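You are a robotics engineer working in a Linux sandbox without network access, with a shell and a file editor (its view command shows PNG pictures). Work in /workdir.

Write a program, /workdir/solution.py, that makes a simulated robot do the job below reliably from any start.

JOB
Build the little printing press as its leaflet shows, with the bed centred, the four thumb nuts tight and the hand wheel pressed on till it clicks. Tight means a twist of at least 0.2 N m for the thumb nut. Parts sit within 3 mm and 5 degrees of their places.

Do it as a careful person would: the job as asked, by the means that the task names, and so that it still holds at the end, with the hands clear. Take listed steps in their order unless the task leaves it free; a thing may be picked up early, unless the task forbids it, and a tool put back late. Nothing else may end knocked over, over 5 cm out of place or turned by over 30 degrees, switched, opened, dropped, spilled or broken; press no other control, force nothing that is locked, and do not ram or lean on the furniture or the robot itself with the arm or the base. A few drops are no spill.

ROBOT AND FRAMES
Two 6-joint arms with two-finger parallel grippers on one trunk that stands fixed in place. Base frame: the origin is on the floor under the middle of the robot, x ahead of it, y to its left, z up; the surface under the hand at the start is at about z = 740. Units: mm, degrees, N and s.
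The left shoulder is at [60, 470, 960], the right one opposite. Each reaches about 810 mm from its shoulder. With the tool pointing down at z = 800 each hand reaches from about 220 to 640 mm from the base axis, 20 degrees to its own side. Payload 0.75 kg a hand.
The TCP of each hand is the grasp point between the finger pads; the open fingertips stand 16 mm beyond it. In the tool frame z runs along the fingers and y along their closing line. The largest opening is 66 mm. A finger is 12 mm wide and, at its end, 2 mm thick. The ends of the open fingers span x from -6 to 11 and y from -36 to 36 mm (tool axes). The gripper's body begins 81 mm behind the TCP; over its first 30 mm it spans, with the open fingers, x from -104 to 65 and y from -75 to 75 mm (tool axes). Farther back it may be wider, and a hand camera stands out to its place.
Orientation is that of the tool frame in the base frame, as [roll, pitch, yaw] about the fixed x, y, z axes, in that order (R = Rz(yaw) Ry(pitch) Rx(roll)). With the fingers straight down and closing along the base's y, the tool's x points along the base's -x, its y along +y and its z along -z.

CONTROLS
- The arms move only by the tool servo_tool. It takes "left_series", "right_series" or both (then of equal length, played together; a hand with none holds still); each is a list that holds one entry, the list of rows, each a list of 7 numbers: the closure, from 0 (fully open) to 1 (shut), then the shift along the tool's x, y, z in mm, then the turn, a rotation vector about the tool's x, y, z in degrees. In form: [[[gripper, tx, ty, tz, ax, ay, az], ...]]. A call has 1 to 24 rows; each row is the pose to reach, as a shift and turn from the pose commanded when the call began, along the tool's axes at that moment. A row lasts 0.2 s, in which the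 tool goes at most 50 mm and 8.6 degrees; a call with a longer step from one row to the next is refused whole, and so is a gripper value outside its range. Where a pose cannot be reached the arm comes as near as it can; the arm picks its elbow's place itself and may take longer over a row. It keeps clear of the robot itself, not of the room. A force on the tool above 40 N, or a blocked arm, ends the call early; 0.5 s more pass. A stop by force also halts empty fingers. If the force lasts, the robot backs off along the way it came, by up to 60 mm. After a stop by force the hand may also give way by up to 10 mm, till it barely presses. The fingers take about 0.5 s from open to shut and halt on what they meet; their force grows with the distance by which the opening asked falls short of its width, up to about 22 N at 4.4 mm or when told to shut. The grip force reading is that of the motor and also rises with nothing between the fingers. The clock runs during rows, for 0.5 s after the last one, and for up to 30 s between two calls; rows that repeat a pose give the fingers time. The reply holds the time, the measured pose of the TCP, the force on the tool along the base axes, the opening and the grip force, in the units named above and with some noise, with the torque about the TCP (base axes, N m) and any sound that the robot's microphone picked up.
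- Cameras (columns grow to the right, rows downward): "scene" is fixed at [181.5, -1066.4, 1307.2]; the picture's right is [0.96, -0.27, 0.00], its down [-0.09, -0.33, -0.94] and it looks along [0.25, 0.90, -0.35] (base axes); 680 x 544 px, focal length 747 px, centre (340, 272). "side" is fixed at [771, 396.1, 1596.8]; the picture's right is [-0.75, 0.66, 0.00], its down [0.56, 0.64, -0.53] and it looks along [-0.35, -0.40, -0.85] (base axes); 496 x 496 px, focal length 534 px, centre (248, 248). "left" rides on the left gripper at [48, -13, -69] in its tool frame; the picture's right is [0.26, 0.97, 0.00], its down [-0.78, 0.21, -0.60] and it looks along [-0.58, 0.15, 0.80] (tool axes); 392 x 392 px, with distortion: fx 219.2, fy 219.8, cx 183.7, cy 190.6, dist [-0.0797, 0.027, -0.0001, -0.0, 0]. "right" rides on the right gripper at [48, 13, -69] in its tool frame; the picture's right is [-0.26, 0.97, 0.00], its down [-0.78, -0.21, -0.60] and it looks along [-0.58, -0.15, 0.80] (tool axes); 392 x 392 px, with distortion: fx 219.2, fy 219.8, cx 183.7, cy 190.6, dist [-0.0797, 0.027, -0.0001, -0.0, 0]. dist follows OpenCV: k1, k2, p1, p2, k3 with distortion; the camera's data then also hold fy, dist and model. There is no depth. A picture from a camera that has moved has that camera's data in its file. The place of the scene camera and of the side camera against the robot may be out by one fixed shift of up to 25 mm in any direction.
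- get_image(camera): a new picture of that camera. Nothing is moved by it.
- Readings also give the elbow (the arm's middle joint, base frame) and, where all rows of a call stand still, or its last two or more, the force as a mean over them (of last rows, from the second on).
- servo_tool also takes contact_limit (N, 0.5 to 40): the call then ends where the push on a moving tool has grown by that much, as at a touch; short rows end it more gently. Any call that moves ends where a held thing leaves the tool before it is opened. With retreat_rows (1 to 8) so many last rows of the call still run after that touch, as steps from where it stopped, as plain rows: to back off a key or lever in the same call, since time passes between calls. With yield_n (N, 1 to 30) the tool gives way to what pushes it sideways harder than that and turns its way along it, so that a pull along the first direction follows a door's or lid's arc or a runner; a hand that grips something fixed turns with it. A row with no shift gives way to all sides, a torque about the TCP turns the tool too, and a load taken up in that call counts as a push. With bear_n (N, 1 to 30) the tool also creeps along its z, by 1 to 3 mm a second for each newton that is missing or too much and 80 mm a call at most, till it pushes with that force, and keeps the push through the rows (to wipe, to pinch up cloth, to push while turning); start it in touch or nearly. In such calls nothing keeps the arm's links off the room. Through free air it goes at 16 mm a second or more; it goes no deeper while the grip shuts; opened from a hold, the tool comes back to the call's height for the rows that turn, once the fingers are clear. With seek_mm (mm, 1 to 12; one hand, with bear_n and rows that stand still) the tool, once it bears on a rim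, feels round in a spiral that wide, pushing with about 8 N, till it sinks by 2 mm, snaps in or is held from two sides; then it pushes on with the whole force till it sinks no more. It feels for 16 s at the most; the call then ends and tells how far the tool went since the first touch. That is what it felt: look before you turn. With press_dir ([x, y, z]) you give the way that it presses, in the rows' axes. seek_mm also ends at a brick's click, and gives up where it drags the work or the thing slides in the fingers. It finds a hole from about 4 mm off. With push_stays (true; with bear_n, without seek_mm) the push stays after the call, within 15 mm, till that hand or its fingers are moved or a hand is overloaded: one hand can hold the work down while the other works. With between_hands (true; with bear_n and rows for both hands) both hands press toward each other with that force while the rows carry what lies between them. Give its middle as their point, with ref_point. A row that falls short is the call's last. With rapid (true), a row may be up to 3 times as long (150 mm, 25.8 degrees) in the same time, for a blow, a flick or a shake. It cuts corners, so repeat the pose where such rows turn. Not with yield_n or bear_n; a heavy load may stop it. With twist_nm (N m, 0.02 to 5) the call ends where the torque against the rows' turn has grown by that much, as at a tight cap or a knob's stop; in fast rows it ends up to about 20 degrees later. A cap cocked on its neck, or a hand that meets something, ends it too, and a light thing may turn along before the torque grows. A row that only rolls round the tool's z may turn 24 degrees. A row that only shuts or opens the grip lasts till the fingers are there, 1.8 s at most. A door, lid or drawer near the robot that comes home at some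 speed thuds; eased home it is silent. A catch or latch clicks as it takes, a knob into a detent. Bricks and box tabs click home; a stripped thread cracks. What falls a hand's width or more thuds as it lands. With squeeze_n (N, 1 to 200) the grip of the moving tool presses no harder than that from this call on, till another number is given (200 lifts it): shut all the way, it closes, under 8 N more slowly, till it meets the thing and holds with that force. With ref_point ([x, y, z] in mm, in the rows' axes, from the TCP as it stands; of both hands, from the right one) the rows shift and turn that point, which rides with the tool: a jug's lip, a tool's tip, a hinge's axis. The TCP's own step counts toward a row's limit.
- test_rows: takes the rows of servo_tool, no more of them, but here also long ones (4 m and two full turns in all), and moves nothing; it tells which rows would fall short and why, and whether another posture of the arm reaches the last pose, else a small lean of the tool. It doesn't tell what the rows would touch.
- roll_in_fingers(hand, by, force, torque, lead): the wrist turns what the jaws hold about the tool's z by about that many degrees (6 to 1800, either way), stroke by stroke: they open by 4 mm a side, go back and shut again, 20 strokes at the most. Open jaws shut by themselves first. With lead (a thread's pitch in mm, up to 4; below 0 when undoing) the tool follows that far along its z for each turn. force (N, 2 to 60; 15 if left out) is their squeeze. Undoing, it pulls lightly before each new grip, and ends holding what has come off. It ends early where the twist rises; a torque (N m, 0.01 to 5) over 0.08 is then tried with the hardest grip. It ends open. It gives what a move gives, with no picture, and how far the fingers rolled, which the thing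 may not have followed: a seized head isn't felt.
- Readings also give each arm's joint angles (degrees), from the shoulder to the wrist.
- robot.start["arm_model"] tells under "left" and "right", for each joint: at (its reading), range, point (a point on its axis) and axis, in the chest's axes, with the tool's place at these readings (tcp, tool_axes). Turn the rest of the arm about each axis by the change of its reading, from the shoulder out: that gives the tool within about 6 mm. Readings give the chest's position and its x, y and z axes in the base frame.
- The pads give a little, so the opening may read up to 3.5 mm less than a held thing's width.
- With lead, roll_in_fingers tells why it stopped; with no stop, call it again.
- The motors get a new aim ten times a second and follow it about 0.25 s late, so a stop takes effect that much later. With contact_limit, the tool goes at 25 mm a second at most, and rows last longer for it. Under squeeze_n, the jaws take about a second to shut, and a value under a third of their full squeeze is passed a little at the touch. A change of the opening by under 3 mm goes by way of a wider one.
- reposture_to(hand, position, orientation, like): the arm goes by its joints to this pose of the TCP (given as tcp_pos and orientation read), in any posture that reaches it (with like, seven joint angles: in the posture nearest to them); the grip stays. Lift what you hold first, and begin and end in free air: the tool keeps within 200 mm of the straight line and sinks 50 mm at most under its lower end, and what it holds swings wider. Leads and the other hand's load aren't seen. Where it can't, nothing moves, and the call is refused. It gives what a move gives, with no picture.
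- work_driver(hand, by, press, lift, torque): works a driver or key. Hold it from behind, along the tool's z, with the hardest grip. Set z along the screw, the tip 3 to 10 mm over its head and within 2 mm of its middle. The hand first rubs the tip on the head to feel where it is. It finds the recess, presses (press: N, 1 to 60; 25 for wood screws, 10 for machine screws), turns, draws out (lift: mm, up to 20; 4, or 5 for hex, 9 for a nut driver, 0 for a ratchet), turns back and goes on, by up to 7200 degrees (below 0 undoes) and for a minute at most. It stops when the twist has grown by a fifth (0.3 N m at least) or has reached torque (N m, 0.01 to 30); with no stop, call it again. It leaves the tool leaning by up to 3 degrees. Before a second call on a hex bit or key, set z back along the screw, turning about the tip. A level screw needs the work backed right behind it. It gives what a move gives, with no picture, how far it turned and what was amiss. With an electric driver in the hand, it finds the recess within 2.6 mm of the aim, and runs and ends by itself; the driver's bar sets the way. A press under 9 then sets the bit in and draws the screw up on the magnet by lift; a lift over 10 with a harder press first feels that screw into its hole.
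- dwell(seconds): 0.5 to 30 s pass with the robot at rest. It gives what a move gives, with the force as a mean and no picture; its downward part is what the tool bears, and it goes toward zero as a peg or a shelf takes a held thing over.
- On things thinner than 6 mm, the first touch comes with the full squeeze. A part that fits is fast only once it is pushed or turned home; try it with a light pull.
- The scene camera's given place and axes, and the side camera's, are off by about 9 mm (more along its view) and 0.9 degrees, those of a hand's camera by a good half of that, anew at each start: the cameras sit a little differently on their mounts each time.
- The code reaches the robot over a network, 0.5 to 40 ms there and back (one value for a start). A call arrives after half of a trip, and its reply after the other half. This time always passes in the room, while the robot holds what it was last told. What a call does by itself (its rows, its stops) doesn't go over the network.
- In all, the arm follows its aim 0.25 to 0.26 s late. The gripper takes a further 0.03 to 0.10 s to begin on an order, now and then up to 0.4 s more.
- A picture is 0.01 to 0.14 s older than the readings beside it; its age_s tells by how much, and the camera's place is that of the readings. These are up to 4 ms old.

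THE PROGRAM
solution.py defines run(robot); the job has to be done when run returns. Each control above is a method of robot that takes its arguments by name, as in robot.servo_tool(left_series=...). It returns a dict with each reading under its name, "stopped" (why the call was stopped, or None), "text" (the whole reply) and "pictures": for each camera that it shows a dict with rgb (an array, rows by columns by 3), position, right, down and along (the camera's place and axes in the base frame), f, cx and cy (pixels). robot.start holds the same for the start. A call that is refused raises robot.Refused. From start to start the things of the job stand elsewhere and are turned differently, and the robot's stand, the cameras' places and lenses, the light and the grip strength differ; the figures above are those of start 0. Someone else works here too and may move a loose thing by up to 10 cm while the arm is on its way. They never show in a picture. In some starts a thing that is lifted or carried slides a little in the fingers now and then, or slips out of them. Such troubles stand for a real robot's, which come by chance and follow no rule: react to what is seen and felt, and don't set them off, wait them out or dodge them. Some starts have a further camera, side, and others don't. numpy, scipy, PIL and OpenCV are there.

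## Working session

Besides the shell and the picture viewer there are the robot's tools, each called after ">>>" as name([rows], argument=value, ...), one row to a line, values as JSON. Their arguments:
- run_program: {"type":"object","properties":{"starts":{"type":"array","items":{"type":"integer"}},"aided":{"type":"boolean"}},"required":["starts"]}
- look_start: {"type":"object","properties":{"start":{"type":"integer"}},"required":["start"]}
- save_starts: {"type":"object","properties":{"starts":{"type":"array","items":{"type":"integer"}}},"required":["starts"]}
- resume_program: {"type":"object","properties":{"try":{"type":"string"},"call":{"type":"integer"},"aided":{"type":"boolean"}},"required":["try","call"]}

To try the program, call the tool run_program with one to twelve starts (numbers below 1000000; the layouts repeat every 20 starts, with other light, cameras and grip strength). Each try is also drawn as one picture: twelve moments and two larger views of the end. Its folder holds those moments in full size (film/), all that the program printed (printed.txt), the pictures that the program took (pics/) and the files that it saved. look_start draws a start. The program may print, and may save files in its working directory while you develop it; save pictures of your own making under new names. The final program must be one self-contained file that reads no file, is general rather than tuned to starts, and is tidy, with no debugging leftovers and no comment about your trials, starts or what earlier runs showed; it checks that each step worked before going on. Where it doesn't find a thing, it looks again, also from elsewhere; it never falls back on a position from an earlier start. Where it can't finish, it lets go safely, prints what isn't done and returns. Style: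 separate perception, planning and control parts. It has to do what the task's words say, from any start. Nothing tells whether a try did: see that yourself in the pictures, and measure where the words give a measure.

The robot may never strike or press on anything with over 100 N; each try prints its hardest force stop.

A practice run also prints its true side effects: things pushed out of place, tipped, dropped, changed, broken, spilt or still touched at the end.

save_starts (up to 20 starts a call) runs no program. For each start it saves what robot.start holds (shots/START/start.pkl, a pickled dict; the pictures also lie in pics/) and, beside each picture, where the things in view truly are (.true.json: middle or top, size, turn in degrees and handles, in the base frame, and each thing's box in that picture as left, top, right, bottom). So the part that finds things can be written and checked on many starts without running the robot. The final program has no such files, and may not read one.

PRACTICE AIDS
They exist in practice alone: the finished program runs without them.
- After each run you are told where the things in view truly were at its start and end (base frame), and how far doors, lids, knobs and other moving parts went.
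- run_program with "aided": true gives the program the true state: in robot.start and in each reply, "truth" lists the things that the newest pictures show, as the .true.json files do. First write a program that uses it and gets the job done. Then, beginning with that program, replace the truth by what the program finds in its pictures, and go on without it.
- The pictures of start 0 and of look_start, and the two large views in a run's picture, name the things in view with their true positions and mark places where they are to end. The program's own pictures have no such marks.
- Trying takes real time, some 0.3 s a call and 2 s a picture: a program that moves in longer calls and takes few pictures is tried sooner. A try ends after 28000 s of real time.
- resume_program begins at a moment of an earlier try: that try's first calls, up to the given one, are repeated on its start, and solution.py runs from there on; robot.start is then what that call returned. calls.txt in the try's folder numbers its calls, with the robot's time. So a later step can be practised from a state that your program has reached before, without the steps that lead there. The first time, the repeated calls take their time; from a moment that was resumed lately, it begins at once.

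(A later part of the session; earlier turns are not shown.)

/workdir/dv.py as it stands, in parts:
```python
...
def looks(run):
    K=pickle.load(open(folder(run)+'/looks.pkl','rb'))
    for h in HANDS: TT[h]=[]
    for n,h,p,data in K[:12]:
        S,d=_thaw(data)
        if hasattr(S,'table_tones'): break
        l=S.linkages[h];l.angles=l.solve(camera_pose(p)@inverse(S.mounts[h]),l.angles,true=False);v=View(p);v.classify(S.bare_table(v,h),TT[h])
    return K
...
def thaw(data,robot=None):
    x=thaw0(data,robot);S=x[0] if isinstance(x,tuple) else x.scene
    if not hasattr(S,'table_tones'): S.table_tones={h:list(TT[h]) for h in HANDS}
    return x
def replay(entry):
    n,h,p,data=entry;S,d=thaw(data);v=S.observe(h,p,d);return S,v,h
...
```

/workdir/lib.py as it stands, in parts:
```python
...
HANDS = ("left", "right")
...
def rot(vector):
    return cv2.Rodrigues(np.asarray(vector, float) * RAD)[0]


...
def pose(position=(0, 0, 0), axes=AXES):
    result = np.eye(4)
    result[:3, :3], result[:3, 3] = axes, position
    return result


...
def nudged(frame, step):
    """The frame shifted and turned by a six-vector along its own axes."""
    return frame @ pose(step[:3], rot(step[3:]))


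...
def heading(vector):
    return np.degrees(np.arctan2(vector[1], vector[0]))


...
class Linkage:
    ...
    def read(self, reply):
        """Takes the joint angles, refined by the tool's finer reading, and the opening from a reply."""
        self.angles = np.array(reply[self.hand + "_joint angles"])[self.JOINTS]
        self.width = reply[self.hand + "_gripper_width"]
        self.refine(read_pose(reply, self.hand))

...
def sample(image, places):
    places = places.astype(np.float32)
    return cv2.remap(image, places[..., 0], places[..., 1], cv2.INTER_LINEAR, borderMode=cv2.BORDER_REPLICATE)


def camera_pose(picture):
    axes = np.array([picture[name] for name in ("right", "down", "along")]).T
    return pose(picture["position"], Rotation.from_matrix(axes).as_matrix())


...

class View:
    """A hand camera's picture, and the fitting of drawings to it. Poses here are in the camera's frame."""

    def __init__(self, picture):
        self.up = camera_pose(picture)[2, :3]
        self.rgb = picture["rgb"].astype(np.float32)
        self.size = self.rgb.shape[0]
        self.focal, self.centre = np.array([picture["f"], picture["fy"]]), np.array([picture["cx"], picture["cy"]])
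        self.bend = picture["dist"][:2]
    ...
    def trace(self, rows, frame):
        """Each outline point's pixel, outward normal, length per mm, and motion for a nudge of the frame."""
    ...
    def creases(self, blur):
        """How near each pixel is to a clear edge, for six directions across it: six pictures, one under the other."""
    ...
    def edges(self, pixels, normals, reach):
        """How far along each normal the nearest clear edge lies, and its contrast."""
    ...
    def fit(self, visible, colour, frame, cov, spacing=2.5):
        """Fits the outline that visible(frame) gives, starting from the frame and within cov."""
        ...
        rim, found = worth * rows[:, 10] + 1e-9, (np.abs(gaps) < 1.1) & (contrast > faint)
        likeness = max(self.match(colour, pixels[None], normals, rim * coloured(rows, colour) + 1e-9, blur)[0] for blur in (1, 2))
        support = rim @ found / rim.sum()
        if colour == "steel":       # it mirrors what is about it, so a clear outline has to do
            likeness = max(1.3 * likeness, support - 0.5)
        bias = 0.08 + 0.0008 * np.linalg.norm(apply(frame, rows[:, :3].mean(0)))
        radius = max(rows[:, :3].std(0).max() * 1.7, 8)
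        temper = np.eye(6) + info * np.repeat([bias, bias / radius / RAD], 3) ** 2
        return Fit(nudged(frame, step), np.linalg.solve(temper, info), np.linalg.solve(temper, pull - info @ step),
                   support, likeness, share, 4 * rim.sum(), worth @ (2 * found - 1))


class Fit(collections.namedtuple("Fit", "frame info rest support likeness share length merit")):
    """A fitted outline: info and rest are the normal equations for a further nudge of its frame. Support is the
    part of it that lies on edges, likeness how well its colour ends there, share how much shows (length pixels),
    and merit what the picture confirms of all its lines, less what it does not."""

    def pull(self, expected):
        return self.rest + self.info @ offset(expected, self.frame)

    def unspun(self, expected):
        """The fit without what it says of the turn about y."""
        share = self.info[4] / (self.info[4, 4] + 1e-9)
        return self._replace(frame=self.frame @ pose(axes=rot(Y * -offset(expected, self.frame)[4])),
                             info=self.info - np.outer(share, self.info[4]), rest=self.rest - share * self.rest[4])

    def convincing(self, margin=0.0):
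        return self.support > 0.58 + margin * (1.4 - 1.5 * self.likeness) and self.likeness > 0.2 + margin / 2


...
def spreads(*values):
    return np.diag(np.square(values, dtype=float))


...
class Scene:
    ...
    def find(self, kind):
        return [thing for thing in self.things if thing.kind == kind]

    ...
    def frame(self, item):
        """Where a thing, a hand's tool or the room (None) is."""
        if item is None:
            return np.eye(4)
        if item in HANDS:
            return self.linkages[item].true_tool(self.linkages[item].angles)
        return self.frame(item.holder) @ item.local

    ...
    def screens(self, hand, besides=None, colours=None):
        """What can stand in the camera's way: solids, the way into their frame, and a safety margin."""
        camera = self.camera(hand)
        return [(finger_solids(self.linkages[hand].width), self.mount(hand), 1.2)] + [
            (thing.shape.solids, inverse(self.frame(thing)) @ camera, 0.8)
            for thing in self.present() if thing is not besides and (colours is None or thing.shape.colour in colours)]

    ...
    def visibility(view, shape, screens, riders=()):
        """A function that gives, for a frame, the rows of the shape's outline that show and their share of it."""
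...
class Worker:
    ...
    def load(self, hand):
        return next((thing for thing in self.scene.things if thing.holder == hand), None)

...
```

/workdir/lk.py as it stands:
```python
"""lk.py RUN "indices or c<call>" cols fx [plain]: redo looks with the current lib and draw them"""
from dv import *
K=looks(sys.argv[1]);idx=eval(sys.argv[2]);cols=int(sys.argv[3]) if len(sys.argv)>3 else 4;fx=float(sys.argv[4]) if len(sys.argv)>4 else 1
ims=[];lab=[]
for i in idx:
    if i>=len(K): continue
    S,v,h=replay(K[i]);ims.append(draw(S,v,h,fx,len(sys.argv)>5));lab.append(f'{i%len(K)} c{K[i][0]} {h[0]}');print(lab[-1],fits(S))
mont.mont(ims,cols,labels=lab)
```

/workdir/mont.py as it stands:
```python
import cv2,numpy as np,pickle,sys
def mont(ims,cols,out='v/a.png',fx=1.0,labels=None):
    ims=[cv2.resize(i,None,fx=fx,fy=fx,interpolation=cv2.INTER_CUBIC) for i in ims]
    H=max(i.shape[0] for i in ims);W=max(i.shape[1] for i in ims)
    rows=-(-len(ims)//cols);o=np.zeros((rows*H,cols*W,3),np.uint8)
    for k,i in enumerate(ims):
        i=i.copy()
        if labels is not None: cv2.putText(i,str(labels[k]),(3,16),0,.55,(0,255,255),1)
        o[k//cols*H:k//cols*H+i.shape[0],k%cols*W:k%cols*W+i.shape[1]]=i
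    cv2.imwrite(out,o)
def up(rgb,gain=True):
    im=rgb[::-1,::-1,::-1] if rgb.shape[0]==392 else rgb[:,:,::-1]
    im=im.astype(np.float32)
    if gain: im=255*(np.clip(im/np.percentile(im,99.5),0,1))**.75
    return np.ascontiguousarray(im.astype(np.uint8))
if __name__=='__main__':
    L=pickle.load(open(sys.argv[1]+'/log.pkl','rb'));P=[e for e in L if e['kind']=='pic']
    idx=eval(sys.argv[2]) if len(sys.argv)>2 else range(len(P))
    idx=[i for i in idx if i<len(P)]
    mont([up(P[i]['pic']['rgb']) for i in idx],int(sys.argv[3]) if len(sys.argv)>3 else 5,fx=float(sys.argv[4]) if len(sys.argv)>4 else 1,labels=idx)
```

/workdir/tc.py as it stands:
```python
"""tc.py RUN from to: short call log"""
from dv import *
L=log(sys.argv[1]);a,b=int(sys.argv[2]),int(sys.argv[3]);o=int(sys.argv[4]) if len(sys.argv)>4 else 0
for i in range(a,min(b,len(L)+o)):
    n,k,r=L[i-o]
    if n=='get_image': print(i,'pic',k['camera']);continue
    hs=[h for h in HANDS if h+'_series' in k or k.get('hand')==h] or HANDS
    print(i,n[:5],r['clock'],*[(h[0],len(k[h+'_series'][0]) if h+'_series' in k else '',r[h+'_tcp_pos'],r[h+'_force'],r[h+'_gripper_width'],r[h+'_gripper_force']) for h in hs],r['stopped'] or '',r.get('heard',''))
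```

View /workdir/v/a.png

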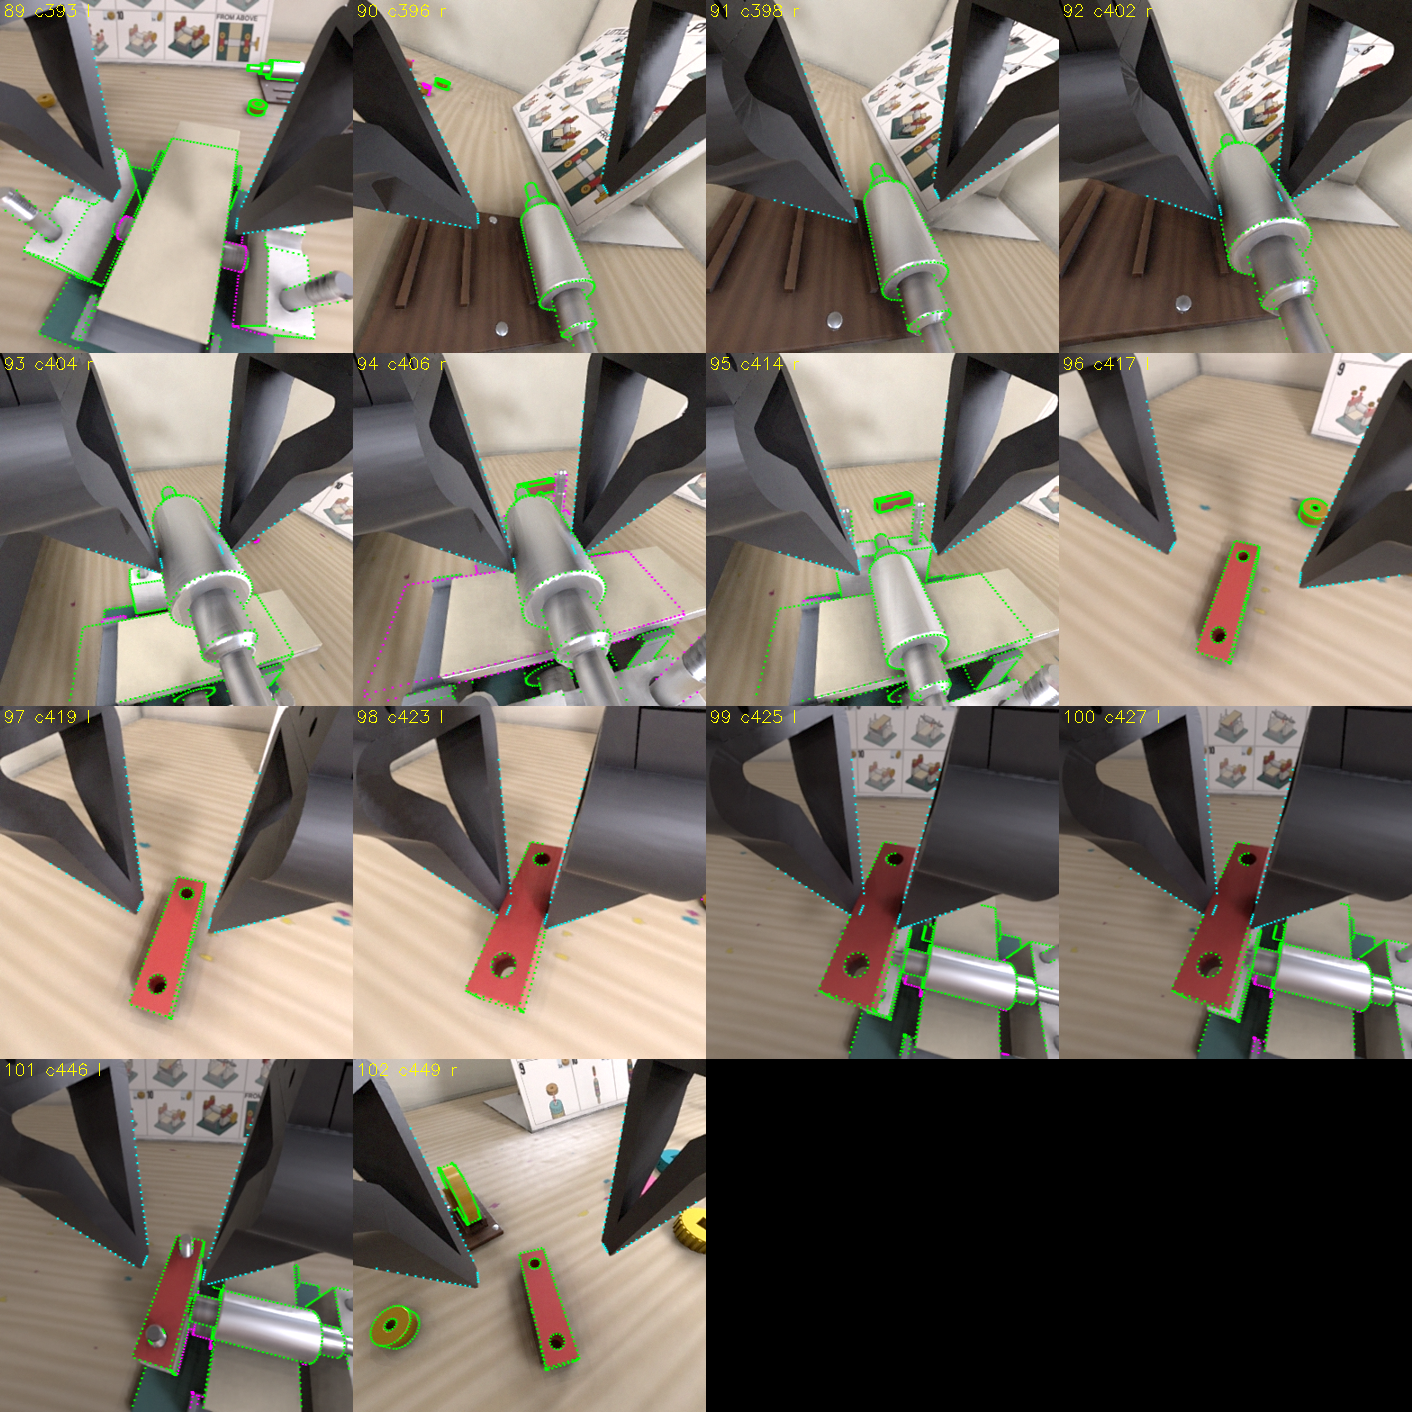

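```bash
cd /workdir && python3 lk.py 024_start73 "range(81,90)" 3 1.2; python3 tc.py 024_start73 374 394
```

```text
81 c349 r base:0.94/0.85 spacer*:0.88/0.36 spacer*:0.93/0.49 saddle*:0.87/0.59 rest*:0.98/0.54 saddle*:0.98/0.59 black *:0.96/0.41 silver:0.68/0.52 rest*:1.00/0.78
82 c358 r base:0.93/0.85 spacer*:0.92/0.37 spacer*:0.94/0.50 saddle*:0.73/0.62 rest*:0.98/0.56 saddle*:0.90/0.42 black *:0.97/0.43 silver:0.64/0.52 rest*:1.00/0.75
83 c373 r base:0.96/0.86 spacer*:1.00/0.34 spacer*:0.97/0.58 saddle*:0.87/0.59 rest*:0.97/0.39 nut:0.96/0.85 nut:0.85/0.86 black *:0.93/0.54 silver:0.74/0.45 wheel:0.62/0.75 rest*:1.00/0.69
84 c376 l base:0.97/0.75 nut:0.89/0.80 bed:0.75/0.54 nut:0.95/0.38
85 c378 l base:0.90/0.67 nut:0.89/0.75 bed:0.79/0.58 nut:0.99/0.41
86 c382 l nut:0.89/0.77 bed*:0.73/0.46 nut:0.94/0.38
87 c384 l base:0.88/0.88 spacer*:0.97/0.62 bed*:0.72/0.47 nut:0.92/0.83 silver:0.61/0.48
88 c386 l base:0.98/0.84 spacer*:0.94/0.40 spacer*:0.97/0.56 bed*:0.80/0.46 rest*:0.94/0.32 nut:0.87/0.78 saddle*:0.84/0.28 silver:0.61/0.46
89 c393 l base:0.97/0.83 spacer*:0.90/0.40 spacer*:0.95/0.61 bed*:0.77/0.57 saddle*:0.58/0.40 rest*:0.87/0.27 nut:0.81/0.80 silver:0.69/0.49 rest*:1.00/0.82
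374 servo 510.5 ('r', 12, [233.7, -376.1, 980.6], [6.0, 4.8, 2.2], 29.6, 0.2)  
375 servo 513.5 ('l', 12, [335.2, 262.6, 813.1], [-7.0, 5.2, 3.9], 65.5, 0.0)  
376 pic left
377 servo 515.2 ('l', 3, [338.8, 262.3, 787.2], [1.3, -0.1, 5.1], 65.5, 0.1)  
378 pic left
379 servo 517.5 ('l', 6, [338.8, 260.1, 759.9], [1.9, -2.1, 5.4], 65.5, 0.0)  
380 servo 519.0 ('l', 1, [338.9, 260.4, 759.6], [-4.3, 2.6, 5.6], 57.4, 29.0)  
381 servo 520.4 ('l', 4, [339.3, 260.8, 794.7], [0.3, 0.3, -11.3], 57.4, 28.4)  
382 pic left
383 servo 524.6 ('l', 14, [322.4, 9.1, 901.5], [-10.7, 16.6, -4.5], 57.4, 29.0)  
384 pic left
385 servo 527.5 ('l', 7, [322.4, 12.5, 829.7], [0.3, -1.3, 3.4], 57.4, 29.5)  
386 pic left
387 servo 529.5 ('l', 2, [322.3, 10.8, 824.0], [1.6, -1.5, 2.8], 57.4, 28.7)  
388 servo 530.2 ('l', 1, [322.1, 10.3, 822.0], [2.3, -4.2, 1.7], 57.4, 29.3)  
389 servo 531.2 ('l', 2, [320.9, 11.6, 814.2], [-5.7, 10.0, -0.5], 57.4, 29.3)  
390 servo 531.9 ('l', 1, [322.0, 10.2, 813.3], [-8.1, 15.5, 3.5], 57.4, 28.4)  
391 servo 533.1 ('l', 1, [323.3, 9.5, 813.2], [-1.7, 5.3, 5.1], 60.7, 0.1)  
392 servo 534.5 ('l', 4, [323.1, 10.0, 852.2], [2.1, -2.0, -7.5], 61.5, 0.1)  
393 pic left
```

View /workdir/v/a.png

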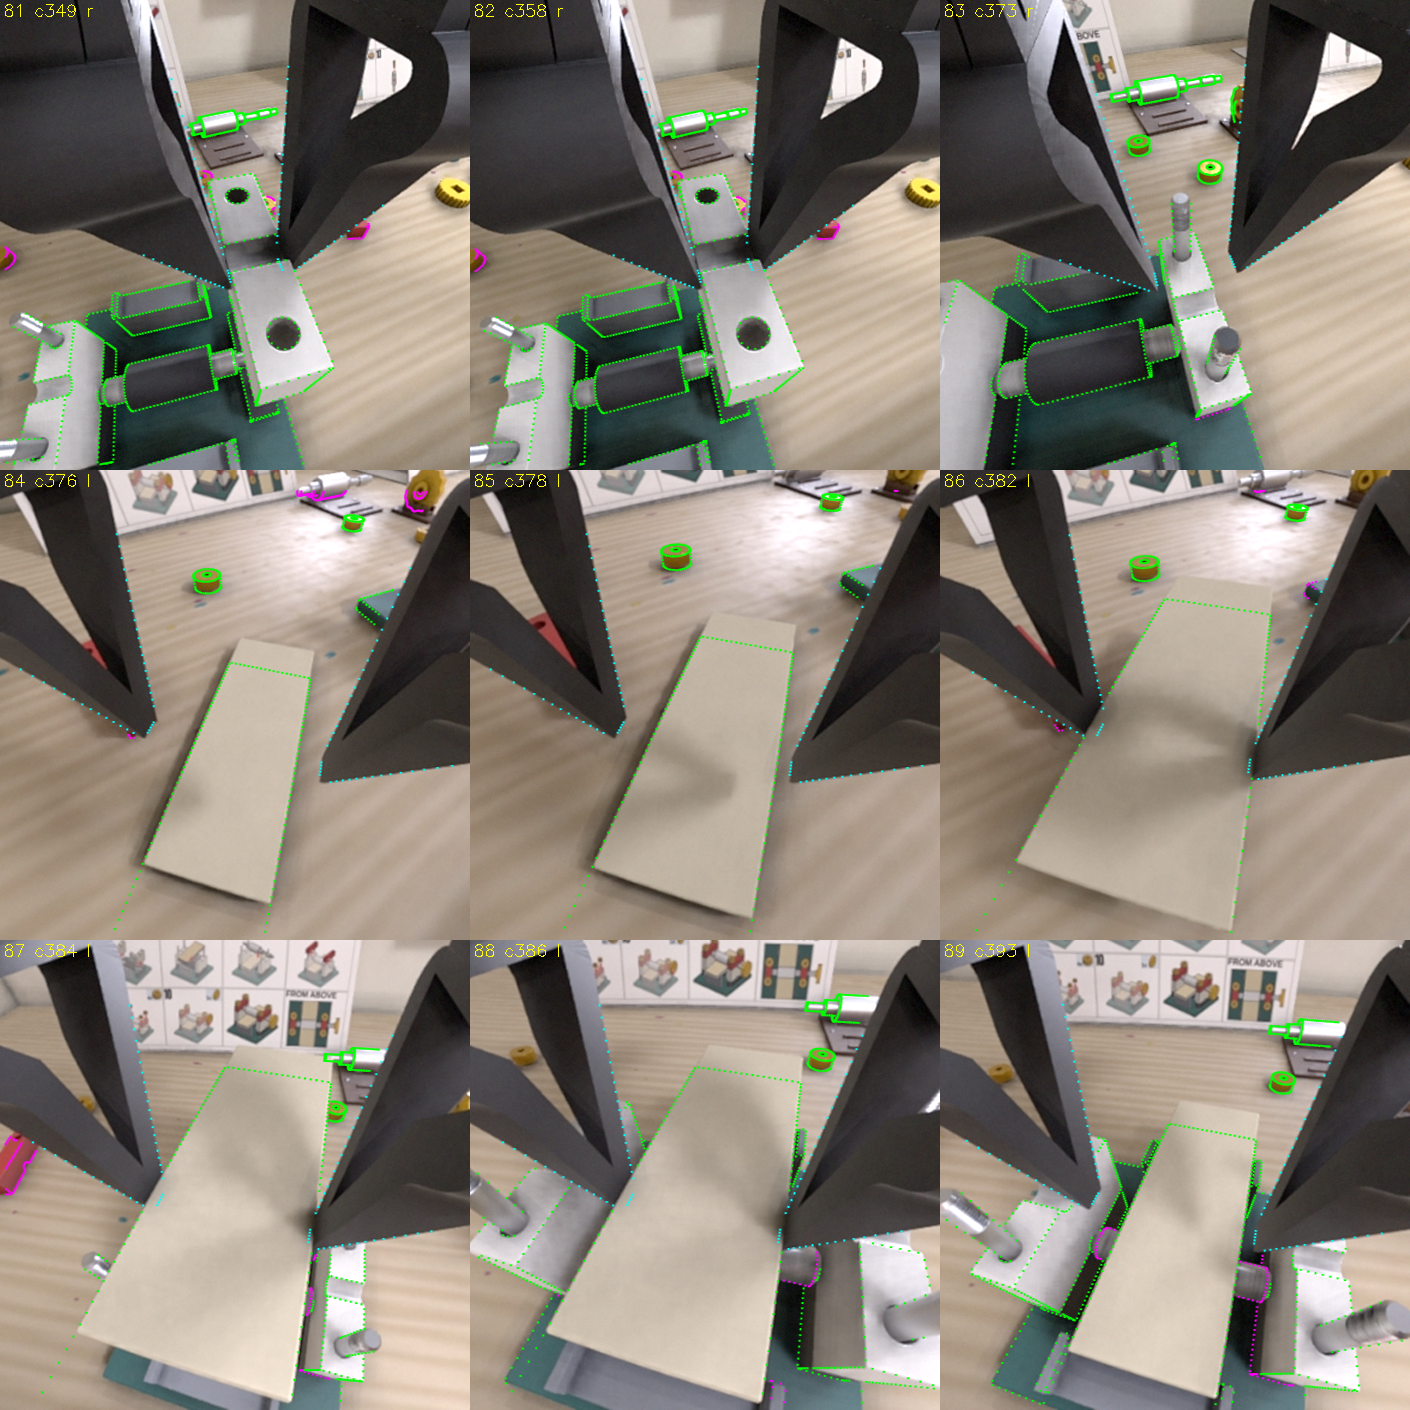

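```bash
cd /workdir && cat > tb.py <<'E'
"""tb.py RUN kind: history of a thing's estimate"""
from dv import *
K=looks(sys.argv[1]);kind=sys.argv[2];last=None
for i,(n,h,p,data) in enumerate(K[:int(sys.argv[3]) if len(sys.argv)>3 else None]):
    S,d=thaw(data)
    s=[(S.frame(t)[:3,3].round(0).tolist(),round(heading(S.frame(t)[:3,0])),round(S.frame(t)[2,2],1),str(t.holder)[:1],t.lost) for t in S.find(kind)]
    if last is None or len(s)!=len(last) or any(np.abs(np.subtract(a[0],b[0])).max()>2 or a[3:]!=b[3:] for a,b in zip(s,last)): print('before',i,n,h[0],s);last=s
E
python3 tb.py 024_start73 bed 90; head -12 runs/024_start73/notes.txt
```

```text
before 0 3 l []
before 1 5 l [([632.0, 213.0, 746.0], -169, np.float64(1.0), 'N', False)]
before 7 18 r [([629.0, 211.0, 746.0], -171, np.float64(1.0), 'N', False)]
before 29 90 l [([624.0, 214.0, 770.0], 8, np.float64(1.0), 'l', False)]
before 30 93 l [([321.0, 280.0, 779.0], -140, np.float64(1.0), 'l', False)]
before 31 98 l [([322.0, 279.0, 746.0], -140, np.float64(1.0), 'N', False)]
before 32 100 l [([327.0, 273.0, 746.0], -140, np.float64(1.0), 'N', False)]
before 68 290 r [([331.0, 266.0, 746.0], -139, np.float64(1.0), 'N', False)]
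before 72 310 l [([335.0, 263.0, 745.0], -140, np.float64(1.0), 'N', False)]
before 86 382 l [([336.0, 263.0, 781.0], -140, np.float64(1.0), 'l', False)]
before 87 384 l [([319.0, 13.0, 889.0], -99, np.float64(1.0), 'l', False)]
before 88 386 l [([321.0, 15.0, 816.0], -99, np.float64(1.0), 'l', False)]
before 89 393 l [([320.0, 12.0, 801.0], -99, np.float64(1.0), 'b', False)]
== survey call 26 clock 40.4 real 73
pick left spacer [373.2 125.1 762.8] tilt 0 20 19.5 51.7
pick right spacer [319.5 -50.1 762.4] tilt 0 20 19.3 75.1
pick right saddle [430.2 -83.8 751.7] tilt 0 20 19.8 96.7
pick left bed [629.5 213.  745.7] tilt 20 58 57.6 125.1
stud 7.7
stud 7.7
drag None [450.2  32.7 739.9] -97.54433757737934 [457.7  31.6 740. ] -93.96547128507675 [434.   93.9 801.2] [425.6 -26.7 802.9] [7.7, 7.8]
drag None [350.8  16.5 740. ] -103.78964138552303 [360.8  16.1 740. ] -98.76578709971693 [342.5  80.9 801.4] [323.8 -40.3 802.8] [7.7, 7.7]
drag None [305.  10. 740.] -108.0 [320.   12.7 740. ] -98.72481354200855 [301.7  77.8 801.4] [283.  -43.9 802.8] [7.8, 7.7]
== base call 121 clock 190.4 real 292
pick left saddle [477.2 237.9 751.5] tilt 0 20 19.3 200.2
```

```bash
cd /workdir && cat > st1.py <<'E'
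"""stats of the support at the ends"""
import dv
from dv import *
src=open('lib.py').read()
i=src.index('class View:');j=src.index('class Fit(')
code=src[i:j].replace('''        return Fit(nudged(frame, step),''','''        endwise = rim * slopes[:, 1] ** 2 / (motion[:, :, 1] ** 2).sum(1)
        ENDS[support] = (endwise @ found / endwise.sum(), 4 * endwise.sum())
        return Fit(nudged(frame, step),''')
dv.ENDS={};exec(code,dv.__dict__)
out=[]
for s in sys.argv[1].split():
    K=looks('024_start'+s)
    for i,e in enumerate(K):
        if i>135 and i%9: continue
        if i%3 and i>14: continue
        dv.ENDS.clear();S,v,h=replay(e)
        for t in S.things:
            if t.fit: out.append((s,i,t.kind,'hand' if t.holder in HANDS else 'base' if t.holder else 'loose',t.fit.support,*dv.ENDS[t.fit.support],t.fit.length,np.linalg.norm(t.fit.frame[:3,3])))
pickle.dump(out,open(f'/tmp/st1_{sys.argv[1][:2]}.pkl','wb'))
E
export OMP_NUM_THREADS=1 OPENBLAS_NUM_THREADS=1; (python3 st1.py "68 69 70 72" & python3 st1.py "73 74 75 76 77"; wait); python3 - <<'E'
import pickle,numpy as np,collections
np.set_printoptions(precision=2,suppress=True)
O=pickle.load(open('/tmp/st1_68.pkl','rb'))+pickle.load(open('/tmp/st1_73.pkl','rb'))
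G=collections.defaultdict(list)
for o in O: G[o[2],o[3]].append(o)
for k in sorted(G):
    g=[o for o in G[k] if o[6]>12];e=np.array([o[5] for o in g])
    if len(e): print(k,len(G[k]),len(g),np.percentile(e,[2,10,25,50]),[(o[0],o[1],round(o[4],2),round(o[5],2),round(o[6]),round(o[8])) for o in sorted(g,key=lambda o:o[5])[:5] if o[5]<0.4])
print([(o[0],o[1],o[3][0],round(o[4],2),round(o[5],2),round(o[6]),round(o[8])) for o in O if o[2]=='bed' and o[5]<0.5 and o[6]>12])
E
```

```text
('base', 'loose') 357 340 [0.67 0.85 0.92 0.97] [('69', 108, np.float64(0.79), np.float64(0.34), 29, 280)]
('bed', 'base') 84 68 [0.22 0.78 0.96 1.  ] [('73', 99, np.float64(0.83), np.float64(0.0), 16, 190), ('73', 180, np.float64(0.81), np.float64(0.15), 21, 263), ('73', 93, np.float64(0.73), np.float64(0.34), 143, 180), ('73', 111, np.float64(0.66), np.float64(0.38), 35, 192)]
('bed', 'hand') 9 9 [0.31 0.74 0.9  0.95] [('73', 87, np.float64(0.72), np.float64(0.2), 83, 99)]
('bed', 'loose') 119 105 [0.06 0.62 0.84 0.96] [('73', 84, np.float64(0.75), np.float64(0.0), 78, 149), ('73', 4, np.float64(0.64), np.float64(0.03), 52, 324), ('73', 39, np.float64(0.78), np.float64(0.06), 58, 320), ('73', 5, np.float64(0.75), np.float64(0.09), 36, 423), ('73', 60, np.float64(0.61), np.float64(0.1), 14, 350)]
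('black roller', 'base') 55 52 [0.46 0.63 0.77 0.84] [('70', 63, np.float64(0.87), np.float64(0.3), 38, 143)]
('black roller', 'hand') 18 18 [0.84 0.86 0.87 0.89] []
('black roller', 'loose') 105 95 [0.55 0.72 0.82 0.87] [('70', 12, np.float64(0.82), np.float64(0.38), 25, 199)]
('clamp', 'base') 103 74 [0.42 0.88 1.   1.  ] [('74', 117, np.float64(0.89), np.float64(0.26), 22, 137), ('68', 162, np.float64(0.68), np.float64(0.28), 18, 166)]
('clamp', 'hand') 21 21 [0.54 0.84 0.96 1.  ] []
('clamp', 'loose') 225 203 [0.66 0.97 1.   1.  ] []
('nut', 'base') 123 121 [0.63 0.78 0.87 0.91] []
('nut', 'hand') 36 36 [0.76 0.8  0.91 0.96] []
('nut', 'loose') 549 530 [0.58 0.76 0.84 0.9 ] [('69', 9, np.float64(0.6), np.float64(0.21), 16, 274), ('72', 9, np.float64(0.77), np.float64(0.38), 13, 284)]
('rest', 'base') 195 194 [0.56 0.74 0.89 0.97] [('77', 57, np.float64(0.82), np.float64(0.33), 24, 234), ('70', 69, np.float64(0.83), np.float64(0.34), 24, 229), ('72', 75, np.float64(0.8), np.float64(0.36), 43, 233)]
('rest', 'hand') 21 21 [0.78 0.98 0.99 1.  ] []
('rest', 'loose') 121 117 [0.63 0.74 0.85 0.94] []
('saddle', 'base') 147 97 [0.35 0.67 0.86 1.  ] [('77', 132, np.float64(0.64), np.float64(0.17), 12, 194), ('68', 66, np.float64(0.82), np.float64(0.23), 23, 235), ('72', 81, np.float64(0.85), np.float64(0.36), 23, 235)]
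('saddle', 'hand') 30 30 [0.62 0.9  0.97 1.  ] []
('saddle', 'loose') 145 141 [0.81 0.92 1.   1.  ] []
('silver roller', 'base') 95 87 [0.41 0.62 0.73 0.82] [('76', 111, np.float64(0.82), np.float64(0.07), 21, 122), ('73', 171, np.float64(0.62), np.float64(0.37), 55, 119)]
('silver roller', 'hand') 8 8 [0.69 0.7  0.72 0.74] []
('silver roller', 'loose') 115 88 [0.58 0.69 0.78 0.86] []
('spacer', 'base') 106 93 [0.5  0.82 0.96 1.  ] [('76', 90, np.float64(0.63), np.float64(0.35), 41, 170)]
('spacer', 'hand') 30 30 [0.64 0.75 0.8  0.93] []
('spacer', 'loose') 165 162 [0.66 0.82 0.9  0.96] []
('wheel', 'base') 1 1 [1. 1. 1. 1.] []
('wheel', 'hand') 7 7 [0.97 0.97 0.98 0.99] []
('wheel', 'loose') 119 119 [0.61 0.7  0.78 0.87] []
[('73', 3, 'l', np.float64(0.63), np.float64(0.14), 46, 271), ('73', 4, 'l', np.float64(0.64), np.float64(0.03), 52, 324), ('73', 5, 'l', np.float64(0.75), np.float64(0.09), 36, 423), ('73', 12, 'l', np.float64(0.76), np.float64(0.18), 21, 349), ('73', 13, 'l', np.float64(0.85), np.float64(0.17), 20, 340), ('73', 27, 'l', np.float64(0.66), np.float64(0.1), 85, 138), ('73', 39, 'l', np.float64(0.78), np.float64(0.06), 58, 320), ('73', 60, 'l', np.float64(0.61), np.float64(0.1), 14, 350), ('73', 75, 'l', np.float64(0.8), np.float64(0.14), 58, 323), ('73', 84, 'l', np.float64(0.75), np.float64(0.0), 78, 149), ('73', 87, 'h', np.float64(0.72), np.float64(0.2), 83, 99), ('73', 93, 'b', np.float64(0.73), np.float64(0.34), 143, 180), ('73', 99, 'b', np.float64(0.83), np.float64(0.0), 16, 190), ('73', 111, 'b', np.float64(0.66), np.float64(0.38), 35, 192), ('73', 153, 'b', np.float64(0.72), np.float64(0.49), 77, 160), ('73', 180, 'b', np.float64(0.81), np.float64(0.15), 21, 263)]
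```

```bash
cd /workdir && head -50 runs/024_start71/notes.txt | grep -v slide | cut -c1-140; python3 tb.py 024_start71 saddle 70
```

```text
== survey call 28 clock 46.1 real 88
pick left spacer [348.  128.7 762.6] tilt 0 20 19.6 58.8
pick right saddle [354.2  -4.9 752.2] tilt 0 20 19.4 81.9
TROUBLE a part slipped out of the fingers 83.3
DROPPED saddle [354.3  -4.  786.3]
pick right saddle [357.5  -6.5 751.9] tilt 40 20 19.2 103.2
stud 7.8
stud 7.5
drag None [453.2  20.6 740. ] -90.38682842679597 [459.2  20.5 740. ] -86.49685898541036 [427.5  80.5 798.3] [435.1 -43.  802. ] [7.7, 7.5]
drag None [351.3  13.1 740. ] -101.5490576956231 [362.5  13.5 740. ] -94.96849623576814 [340.1  78.4 798.7] [329.2 -46.5 802.1] [7.7, 7.7]
drag None [305.  10. 740.] -107.99999999999999 [322.2  12.  740. ] -97.39567605829366 [302.5  78.1 798.7] [286.3 -46.8 802.3] [7.7, 7.5]
== base call 100 clock 173.1 real 276
pick left saddle [423.2 189.6 751.6] tilt 0 20 19.2 182.6
TROUBLE a part slipped out of the fingers 185.7
DROPPED saddle [423.6 189.6 785.4]
pick left saddle [413.9 195.8 751.8] tilt 0 20 19.3 205.3
peck saddle [0. 0.] [  0.4  -0.8 110.4  -0.1  -0.1  -0.2]
seated saddle [-0.4 -0.2 -0.3  0.  -0.5  0.2] [97.1 56.3 72.9] 231.2
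== 0 saddle call 144 clock 231.2 real 364
pick right saddle [ 276.2 -227.9  780. ] tilt 50 20 19.2 245.7
pick right saddle [ 321.4 -257.4  752.3] tilt 0 20 19.1 271.9
peck saddle [0. 0.] [ -0.1   0.2 110.5   0.1   0.2   0.1]
seated saddle [ 0.  -0.6  0.3 -0.3 -0.1  0.1] [97.6 54.8 67.9] 296.4
== 1 saddle call 190 clock 296.4 real 453
pick right black roller [ 602.9 -168.6  761.4] tilt 18 32 31.4 313.6
peck black roller [0. 0.] [ 0.5  0.4 10.3  0.  -0.2  0.2]
peck black roller [0. 0.] [ 0.   0.7 10.8 -0.2 -0.4 -0.1]
peck black roller [0. 0.] [ 0.3  1.4 11.6  0.1  0.5  0.1]
before 0 3 l []
before 2 7 l [([416.0, 185.0, 752.0], 96, np.float64(1.0), 'N', False)]
before 4 11 l [([413.0, 182.0, 752.0], 95, np.float64(1.0), 'N', False)]
before 5 13 l [([417.0, 183.0, 752.0], 95, np.float64(1.0), 'N', False)]
before 7 18 r [([420.0, 186.0, 752.0], 96, np.float64(1.0), 'N', False)]
before 13 31 l [([423.0, 189.0, 752.0], 96, np.float64(1.0), 'N', False), ([355.0, -4.0, 752.0], 108, np.float64(1.0), 'N', False)]
before 20 58 r [([423.0, 190.0, 752.0], 96, np.float64(1.0), 'N', False), ([354.0, -4.0, 752.0], -72, np.float64(1.0), 'N', True)]
before 21 60 r [([422.0, 190.0, 752.0], 96, np.float64(1.0), 'N', False), ([358.0, -6.0, 752.0], -65, np.float64(-1.0), 'N', False)]
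before 23 66 r [([422.0, 190.0, 752.0], 96, np.float64(1.0), 'N', False), ([356.0, -5.0, 785.0], 116, np.float64(-1.0), 'r', False)]
before 24 69 r [([422.0, 190.0, 752.0], 96, np.float64(1.0), 'N', False), ([275.0, -230.0, 816.0], 180, np.float64(-0.0), 'r', False)]
before 25 74 r [([422.0, 190.0, 752.0], 96, np.float64(1.0), 'N', False), ([275.0, -229.0, 780.0], 180, np.float64(0.0), 'N', False)]
before 33 109 l [([423.0, 189.0, 786.0], -84, np.float64(1.0), 'l', False), ([276.0, -228.0, 780.0], -180, np.float64(0.0), 'N', False)]
before 34 115 l [([424.0, 190.0, 752.0], -84, np.float64(1.0), 'N', True), ([276.0, -228.0, 780.0], -180, np.float64(0.0), 'N', False)]
before 35 117 l [([414.0, 196.0, 752.0], 127, np.float64(1.0), 'N', False), ([276.0, -228.0, 780.0], -180, np.float64(0.0), 'N', False)]
before 37 124 l [([414.0, 196.0, 786.0], -53, np.float64(1.0), 'l', False), ([276.0, -229.0, 780.0], -180, np.float64(0.0), 'N', False)]
before 38 126 l [([327.0, 71.0, 896.0], -97, np.float64(1.0), 'l', False), ([276.0, -229.0, 780.0], -180, np.float64(0.0), 'N', False)]
before 39 128 l [([330.0, 70.0, 887.0], -98, np.float64(1.0), 'l', False), ([276.0, -229.0, 780.0], -180, np.float64(0.0), 'N', False)]
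before 40 144 l [([329.0, 71.0, 767.0], -98, np.float64(1.0), 'b', False), ([276.0, -229.0, 780.0], -180, np.float64(0.0), 'N', False)]
before 43 153 r [([329.0, 71.0, 766.0], -97, np.float64(1.0), 'b', False), ([278.0, -227.0, 817.0], -179, np.float64(-0.0), 'r', False)]
before 44 156 r [([329.0, 71.0, 766.0], -97, np.float64(1.0), 'b', False), ([318.0, -260.0, 787.0], -80, np.float64(1.0), 'r', False)]
before 45 162 r [([329.0, 71.0, 766.0], -97, np.float64(1.0), 'b', False), ([322.0, -258.0, 752.0], -80, np.float64(1.0), 'N', False)]
before 48 171 r [([329.0, 71.0, 766.0], -97, np.float64(1.0), 'b', False), ([322.0, -256.0, 789.0], -79, np.float64(1.0), 'r', False)]
before 49 173 r [([329.0, 71.0, 766.0], -97, np.float64(1.0), 'b', False), ([314.0, -50.0, 894.0], -97, np.float64(1.0), 'r', False)]
before 50 175 r [([329.0, 71.0, 766.0], -97, np.float64(1.0), 'b', False), ([315.0, -48.0, 887.0], -98, np.float64(1.0), 'r', False)]
before 51 190 r [([329.0, 71.0, 767.0], -97, np.float64(1.0), 'b', False), ([314.0, -49.0, 767.0], -98, np.float64(1.0), 'b', False)]
```

```bash
cd /workdir && python3 lk.py 024_start71 "[18,20,21,22,23,25,41,43,45,46,49,51]" 4 0.9 plain
```

```text
18 c47 r base:0.96/0.81 bed:0.92/0.33 saddle:0.99/0.55
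20 c58 r base:0.89/0.80 nut:0.97/0.84 nut:1.00/0.85 saddle:1.00/0.62 bed:0.95/0.47 rest:0.94/0.70 clamp:1.00/0.81 saddle:0.98/0.57
21 c60 r base:0.93/0.81 saddle:1.00/0.53 bed:0.94/0.45 saddle:0.90/0.57
22 c62 r base:0.68/0.67 saddle:1.00/0.49 bed:0.85/0.21 saddle:0.95/0.47
23 c66 r base:0.58/0.64 saddle:1.00/0.48 nut:0.75/0.73 black :0.97/0.51 saddle*:0.95/0.40
25 c74 r rest:0.99/0.24 saddle:0.97/0.53
41 c147 r base:0.96/0.84 spacer:1.00/0.53 saddle:1.00/0.53
43 c153 r base:0.82/0.78 spacer:1.00/0.54 saddle*:0.99/0.25
45 c162 r wheel:1.00/0.65 spacer:0.86/0.27 black :0.81/0.42 saddle:0.95/0.25
46 c164 r wheel:0.93/0.68 nut:0.93/0.84 nut:0.96/0.87 clamp:0.88/0.74 spacer:1.00/0.46 black :0.94/0.54 silver:0.86/0.36 rest:0.88/0.32 saddle:0.90/0.55
49 c173 r base:0.98/0.84 saddle*:1.00/0.62 nut:0.89/0.87 nut:1.00/0.84 spacer:0.92/0.49 black :0.83/0.37 silver:0.79/0.29 saddle*:0.96/0.62
51 c190 r base:0.95/0.82 saddle*:1.00/0.69 nut:0.87/0.76 clamp:0.96/0.74 black :0.66/0.45 silver:0.71/0.45 saddle*:0.98/0.55
```

View /workdir/v/a.png

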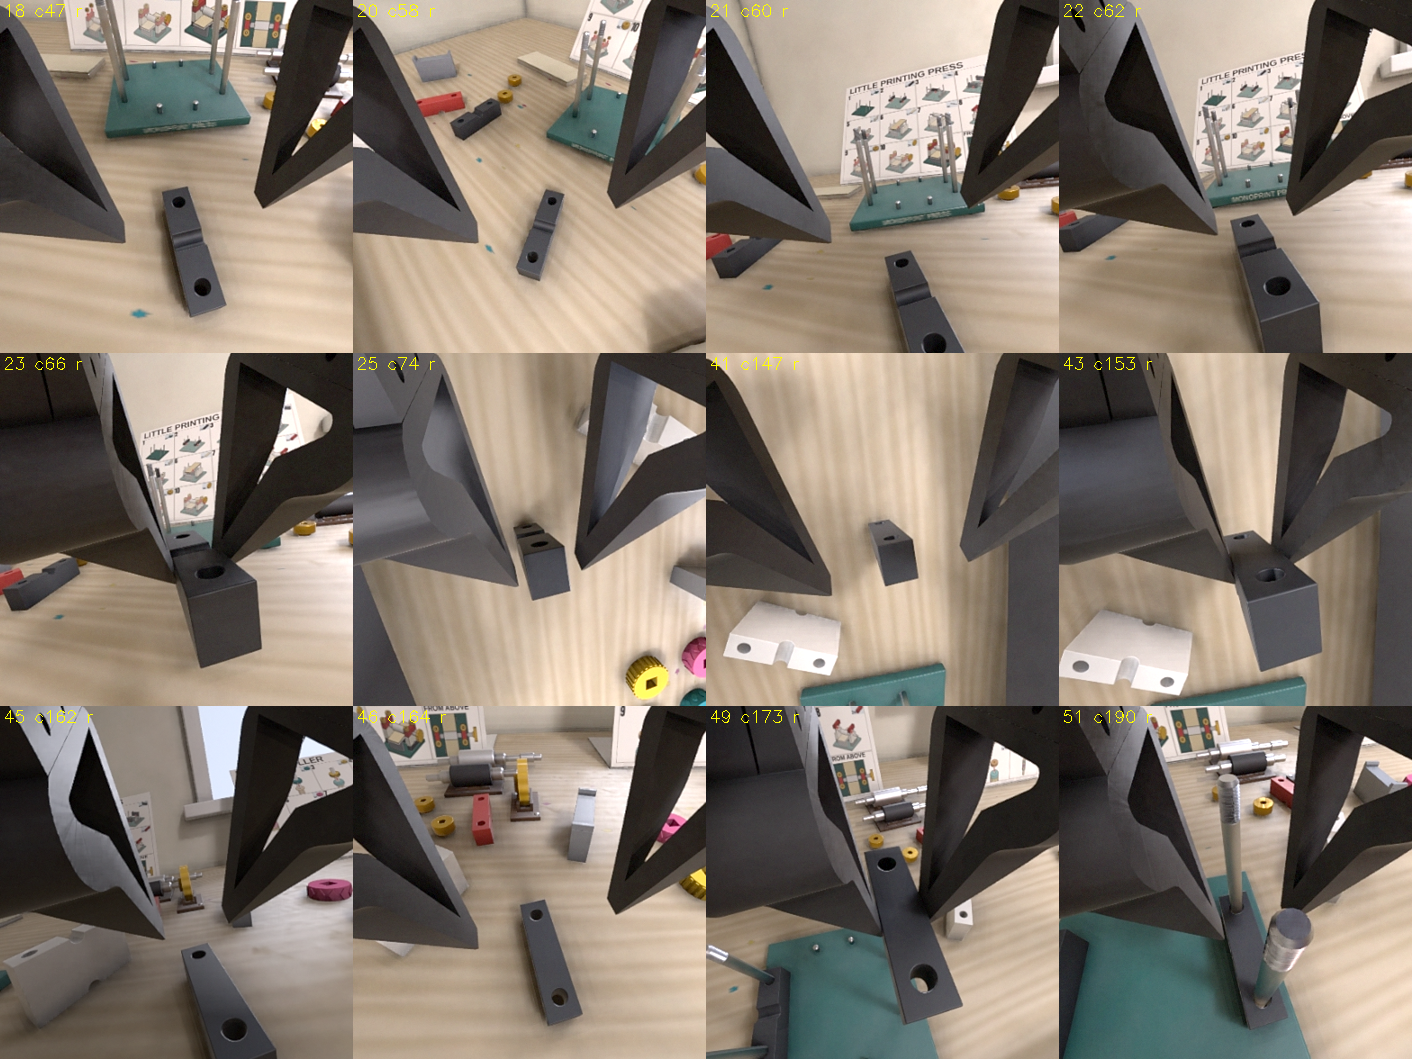

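```bash
cd /workdir && cat > st2.py <<'E'
"""which way up: differential evidence"""
from dv import *
def evidence(S,v,h,t):
    seen=t.fit.frame;vis=S.visibility(v,t.shape,S.screens(h,t));out=[];m=[]
    for turn in (0,180):
        F=seen@pose(axes=rot(Y*turn));rows,_=vis(F)
        mid=np.abs(rows[:,1])<7.6 if t.kind!='rest' else np.abs(rows[:,2])>16.5
        rows=rows[mid]
        if len(rows)<2: out.append((0,0));m.append(0);continue
        px,nr,ln,_=v.trace(rows,F)
        gaps,con=v.edges(px,nr,2);found=(np.abs(gaps)<1.1)&(con>0.025);w=rows[:,9]*np.minimum(ln*2.5/4,1.5)
        sheets=np.round(np.arctan2(nr[:,1],nr[:,0])*6/np.pi)%6
        c=sample(v.creases(1),(px.clip(0,v.size-1)+np.outer(sheets,(0,v.size)))[None])[0]
        out.append((w@(2*found-1),w@(2*np.minimum(c,1)-1)))
        f=v.fit(vis,t.shape.colour,F,spreads(.3,.3,.3,.3,.3,.3));m.append(f.merit if f else 0)
    return np.r_[np.subtract(out[0],out[1]),m[0]-m[1]]
R={}
for s in sys.argv[1].split():
    K=looks('024_start'+s)
    for i,e in enumerate(K[:150]):
        S,d=thaw(e[3]);h=e[1];cam=camera_pose(e[2])
        if not any(t.kind in('saddle','clamp','rest') and not isinstance(t.holder,Thing) and np.linalg.norm(S.frame(t)[:3,3]-cam[:3,3])<210 for t in S.things): continue
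        S,v,h=replay(e)
        for t in S.things:
            if t.kind in('saddle','clamp','rest') and t.fit and not isinstance(t.holder,Thing) and np.linalg.norm(t.fit.frame[:3,3])<230 and t.fit.share>0.5:
                ev=evidence(S,v,h,t);R.setdefault((t.kind,t.holder is not None),[]).append((s,i,round(np.linalg.norm(t.fit.frame[:3,3])),ev))
                if s=='71' and t.kind=='saddle': print(i,t.holder,S.frame(t)[:3,3],round(np.linalg.norm(t.fit.frame[:3,3])),ev)
for k in sorted(R):
    E=np.array([r[3] for r in R[k] if r[0]!='71'])
    if len(E): print(k,len(E),'min',E.min(0),'p10',np.percentile(E,10,0),'med',np.median(E,0),'neg',(E<0).sum(0))
E
export OMP_NUM_THREADS=1 OPENBLAS_NUM_THREADS=1; (python3 st2.py "71 68 69 70" > /tmp/a.txt & python3 st2.py "73 74 75 76 77" > /tmp/b.txt; wait); cat /tmp/a.txt /tmp/b.txt
```

```text
13 None [422.5 189.3 751.8] 199 [10.2  5.7 10.2]
18 None [354.2  -4.9 752.2] 138 [10.8  5.  12.3]
19 None [354.2  -4.9 752.2] 120 [12.6  3.8 18.3]
20 None [357.6  -6.5 752.1] 190 [ 1.1  0.9 -2.9]
21 None [357.8  -6.4 751.9] 129 [ -9.9  -2.2 -11.3]
22 None [357.5  -6.5 751.9] 110 [-14.1  -9.9 -15.1]
23 right [355.9  -4.9 785.5] 95 [ -9.2  -3.5 -10.3]
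24 right [ 274.3 -231.3  816.4] 96 [-9.1 -4.3 -7.1]
25 None [ 275.1 -228.6  780. ] 133 [-4.3 -4.4 -6.5]
30 None [423.1 190.3 751.5] 171 [17.3 12.8 15.8]
31 None [423.4 189.9 751.6] 139 [ 8.1  3.6 16.9]
32 None [423.2 189.6 751.6] 113 [20.6 11.6 20.7]
33 left [423.1 189.4 783.3] 89 [16.7  8.3 12.5]
34 None [413.7 195.8 751.8] 174 [22.5 12.  22.5]
35 None [414.  195.8 751.8] 141 [10.7  5.6 15.8]
36 None [413.9 195.8 751.8] 112 [25.2 10.9 35.1]
37 left [413.7 196.6 785.8] 88 [14.5  5.8  3.9]
38 left [327.5  71.9 897. ] 88 [14.5  7.5 14.4]
39 left [330.3  70.3 886.9] 88 [14.5  7.9 11.6]
41 None [ 276.2 -228.   780. ] 148 [-16.8  -9.  -16.8]
42 None [ 276.2 -227.9  780. ] 121 [-12.7  -9.6 -11.6]
43 right [ 278.4 -227.3  817.7] 95 [ -9.7 -10.1 -12.3]
44 right [ 317.5 -261.   786.2] 95 [-11.5 -12.4 -11.5]
45 None [ 322.7 -257.4  751.9] 120 [-35.7 -21.5 -38.2]
46 None [ 321.7 -257.4  752.1] 146 [-14.1 -16.7 -20.8]
47 None [ 321.4 -257.4  752.3] 122 [-20.3 -17.2 -15.7]
48 right [ 322.  -255.7  789.5] 95 [-15.7 -12.6 -20.2]
49 right [314.  -49.3 894.2] 95 [-19.5 -10.3 -17.9]
50 right [315.4 -48.4 886.7] 95 [-11.1  -9.  -12.8]
('clamp', False) 36 min [0.1 3.6 1.4] p10 [12.6  9.8 13.1] med [21.1 17.9 20.8] neg [0 0 0]
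('clamp', True) 14 min [   4.7    5.6 -136.5] p10 [   6.     6.8 -135.8] med [8.6 9.1 4.6] neg [0 0 5]
('rest', False) 15 min [60.3 35.5 16.5] p10 [80.9 46.5 36.9] med [85.3 61.7 81.5] neg [0 0 0]
('rest', True) 22 min [47.8 48.4 38.3] p10 [57.1 49.8 43. ] med [84.5 64.7 68.3] neg [0 0 0]
('saddle', False) 38 min [ 3.1  2.3 -5.7] p10 [6.3 3.6 3.6] med [10.9  6.6  9.8] neg [0 0 1]
('saddle', True) 26 min [9.7 5.4 0.5] p10 [11.4  7.1 10.7] med [14.5  9.5 15.6] neg [0 0 0]
('clamp', False) 70 min [0. 0. 0.] p10 [12.5  9.7 12.3] med [21.9 18.6 21.8] neg [0 0 0]
('clamp', True) 42 min [   4.5    3.1 -148.6] p10 [   6.4    6.1 -139.5] med [  11.6    9.3 -109. ] neg [ 0  0 26]
('rest', False) 25 min [37.8 28.6 37.5] p10 [59.4 38.  42.3] med [97.9 63.4 88.5] neg [0 0 0]
('rest', True) 39 min [48.4 38.9 32.2] p10 [55.9 49.1 44.4] med [70.9 61.5 61.1] neg [0 0 0]
('saddle', False) 51 min [-1.9 -5.3 -4.2] p10 [ 1.4 -0.8  2. ] med [8.7 4.6 8. ] neg [3 7 3]
('saddle', True) 48 min [-0.1  0.   0.5] p10 [5.5 2.3 6.5] med [15.3  8.3 21.9] neg [1 0 0]
```

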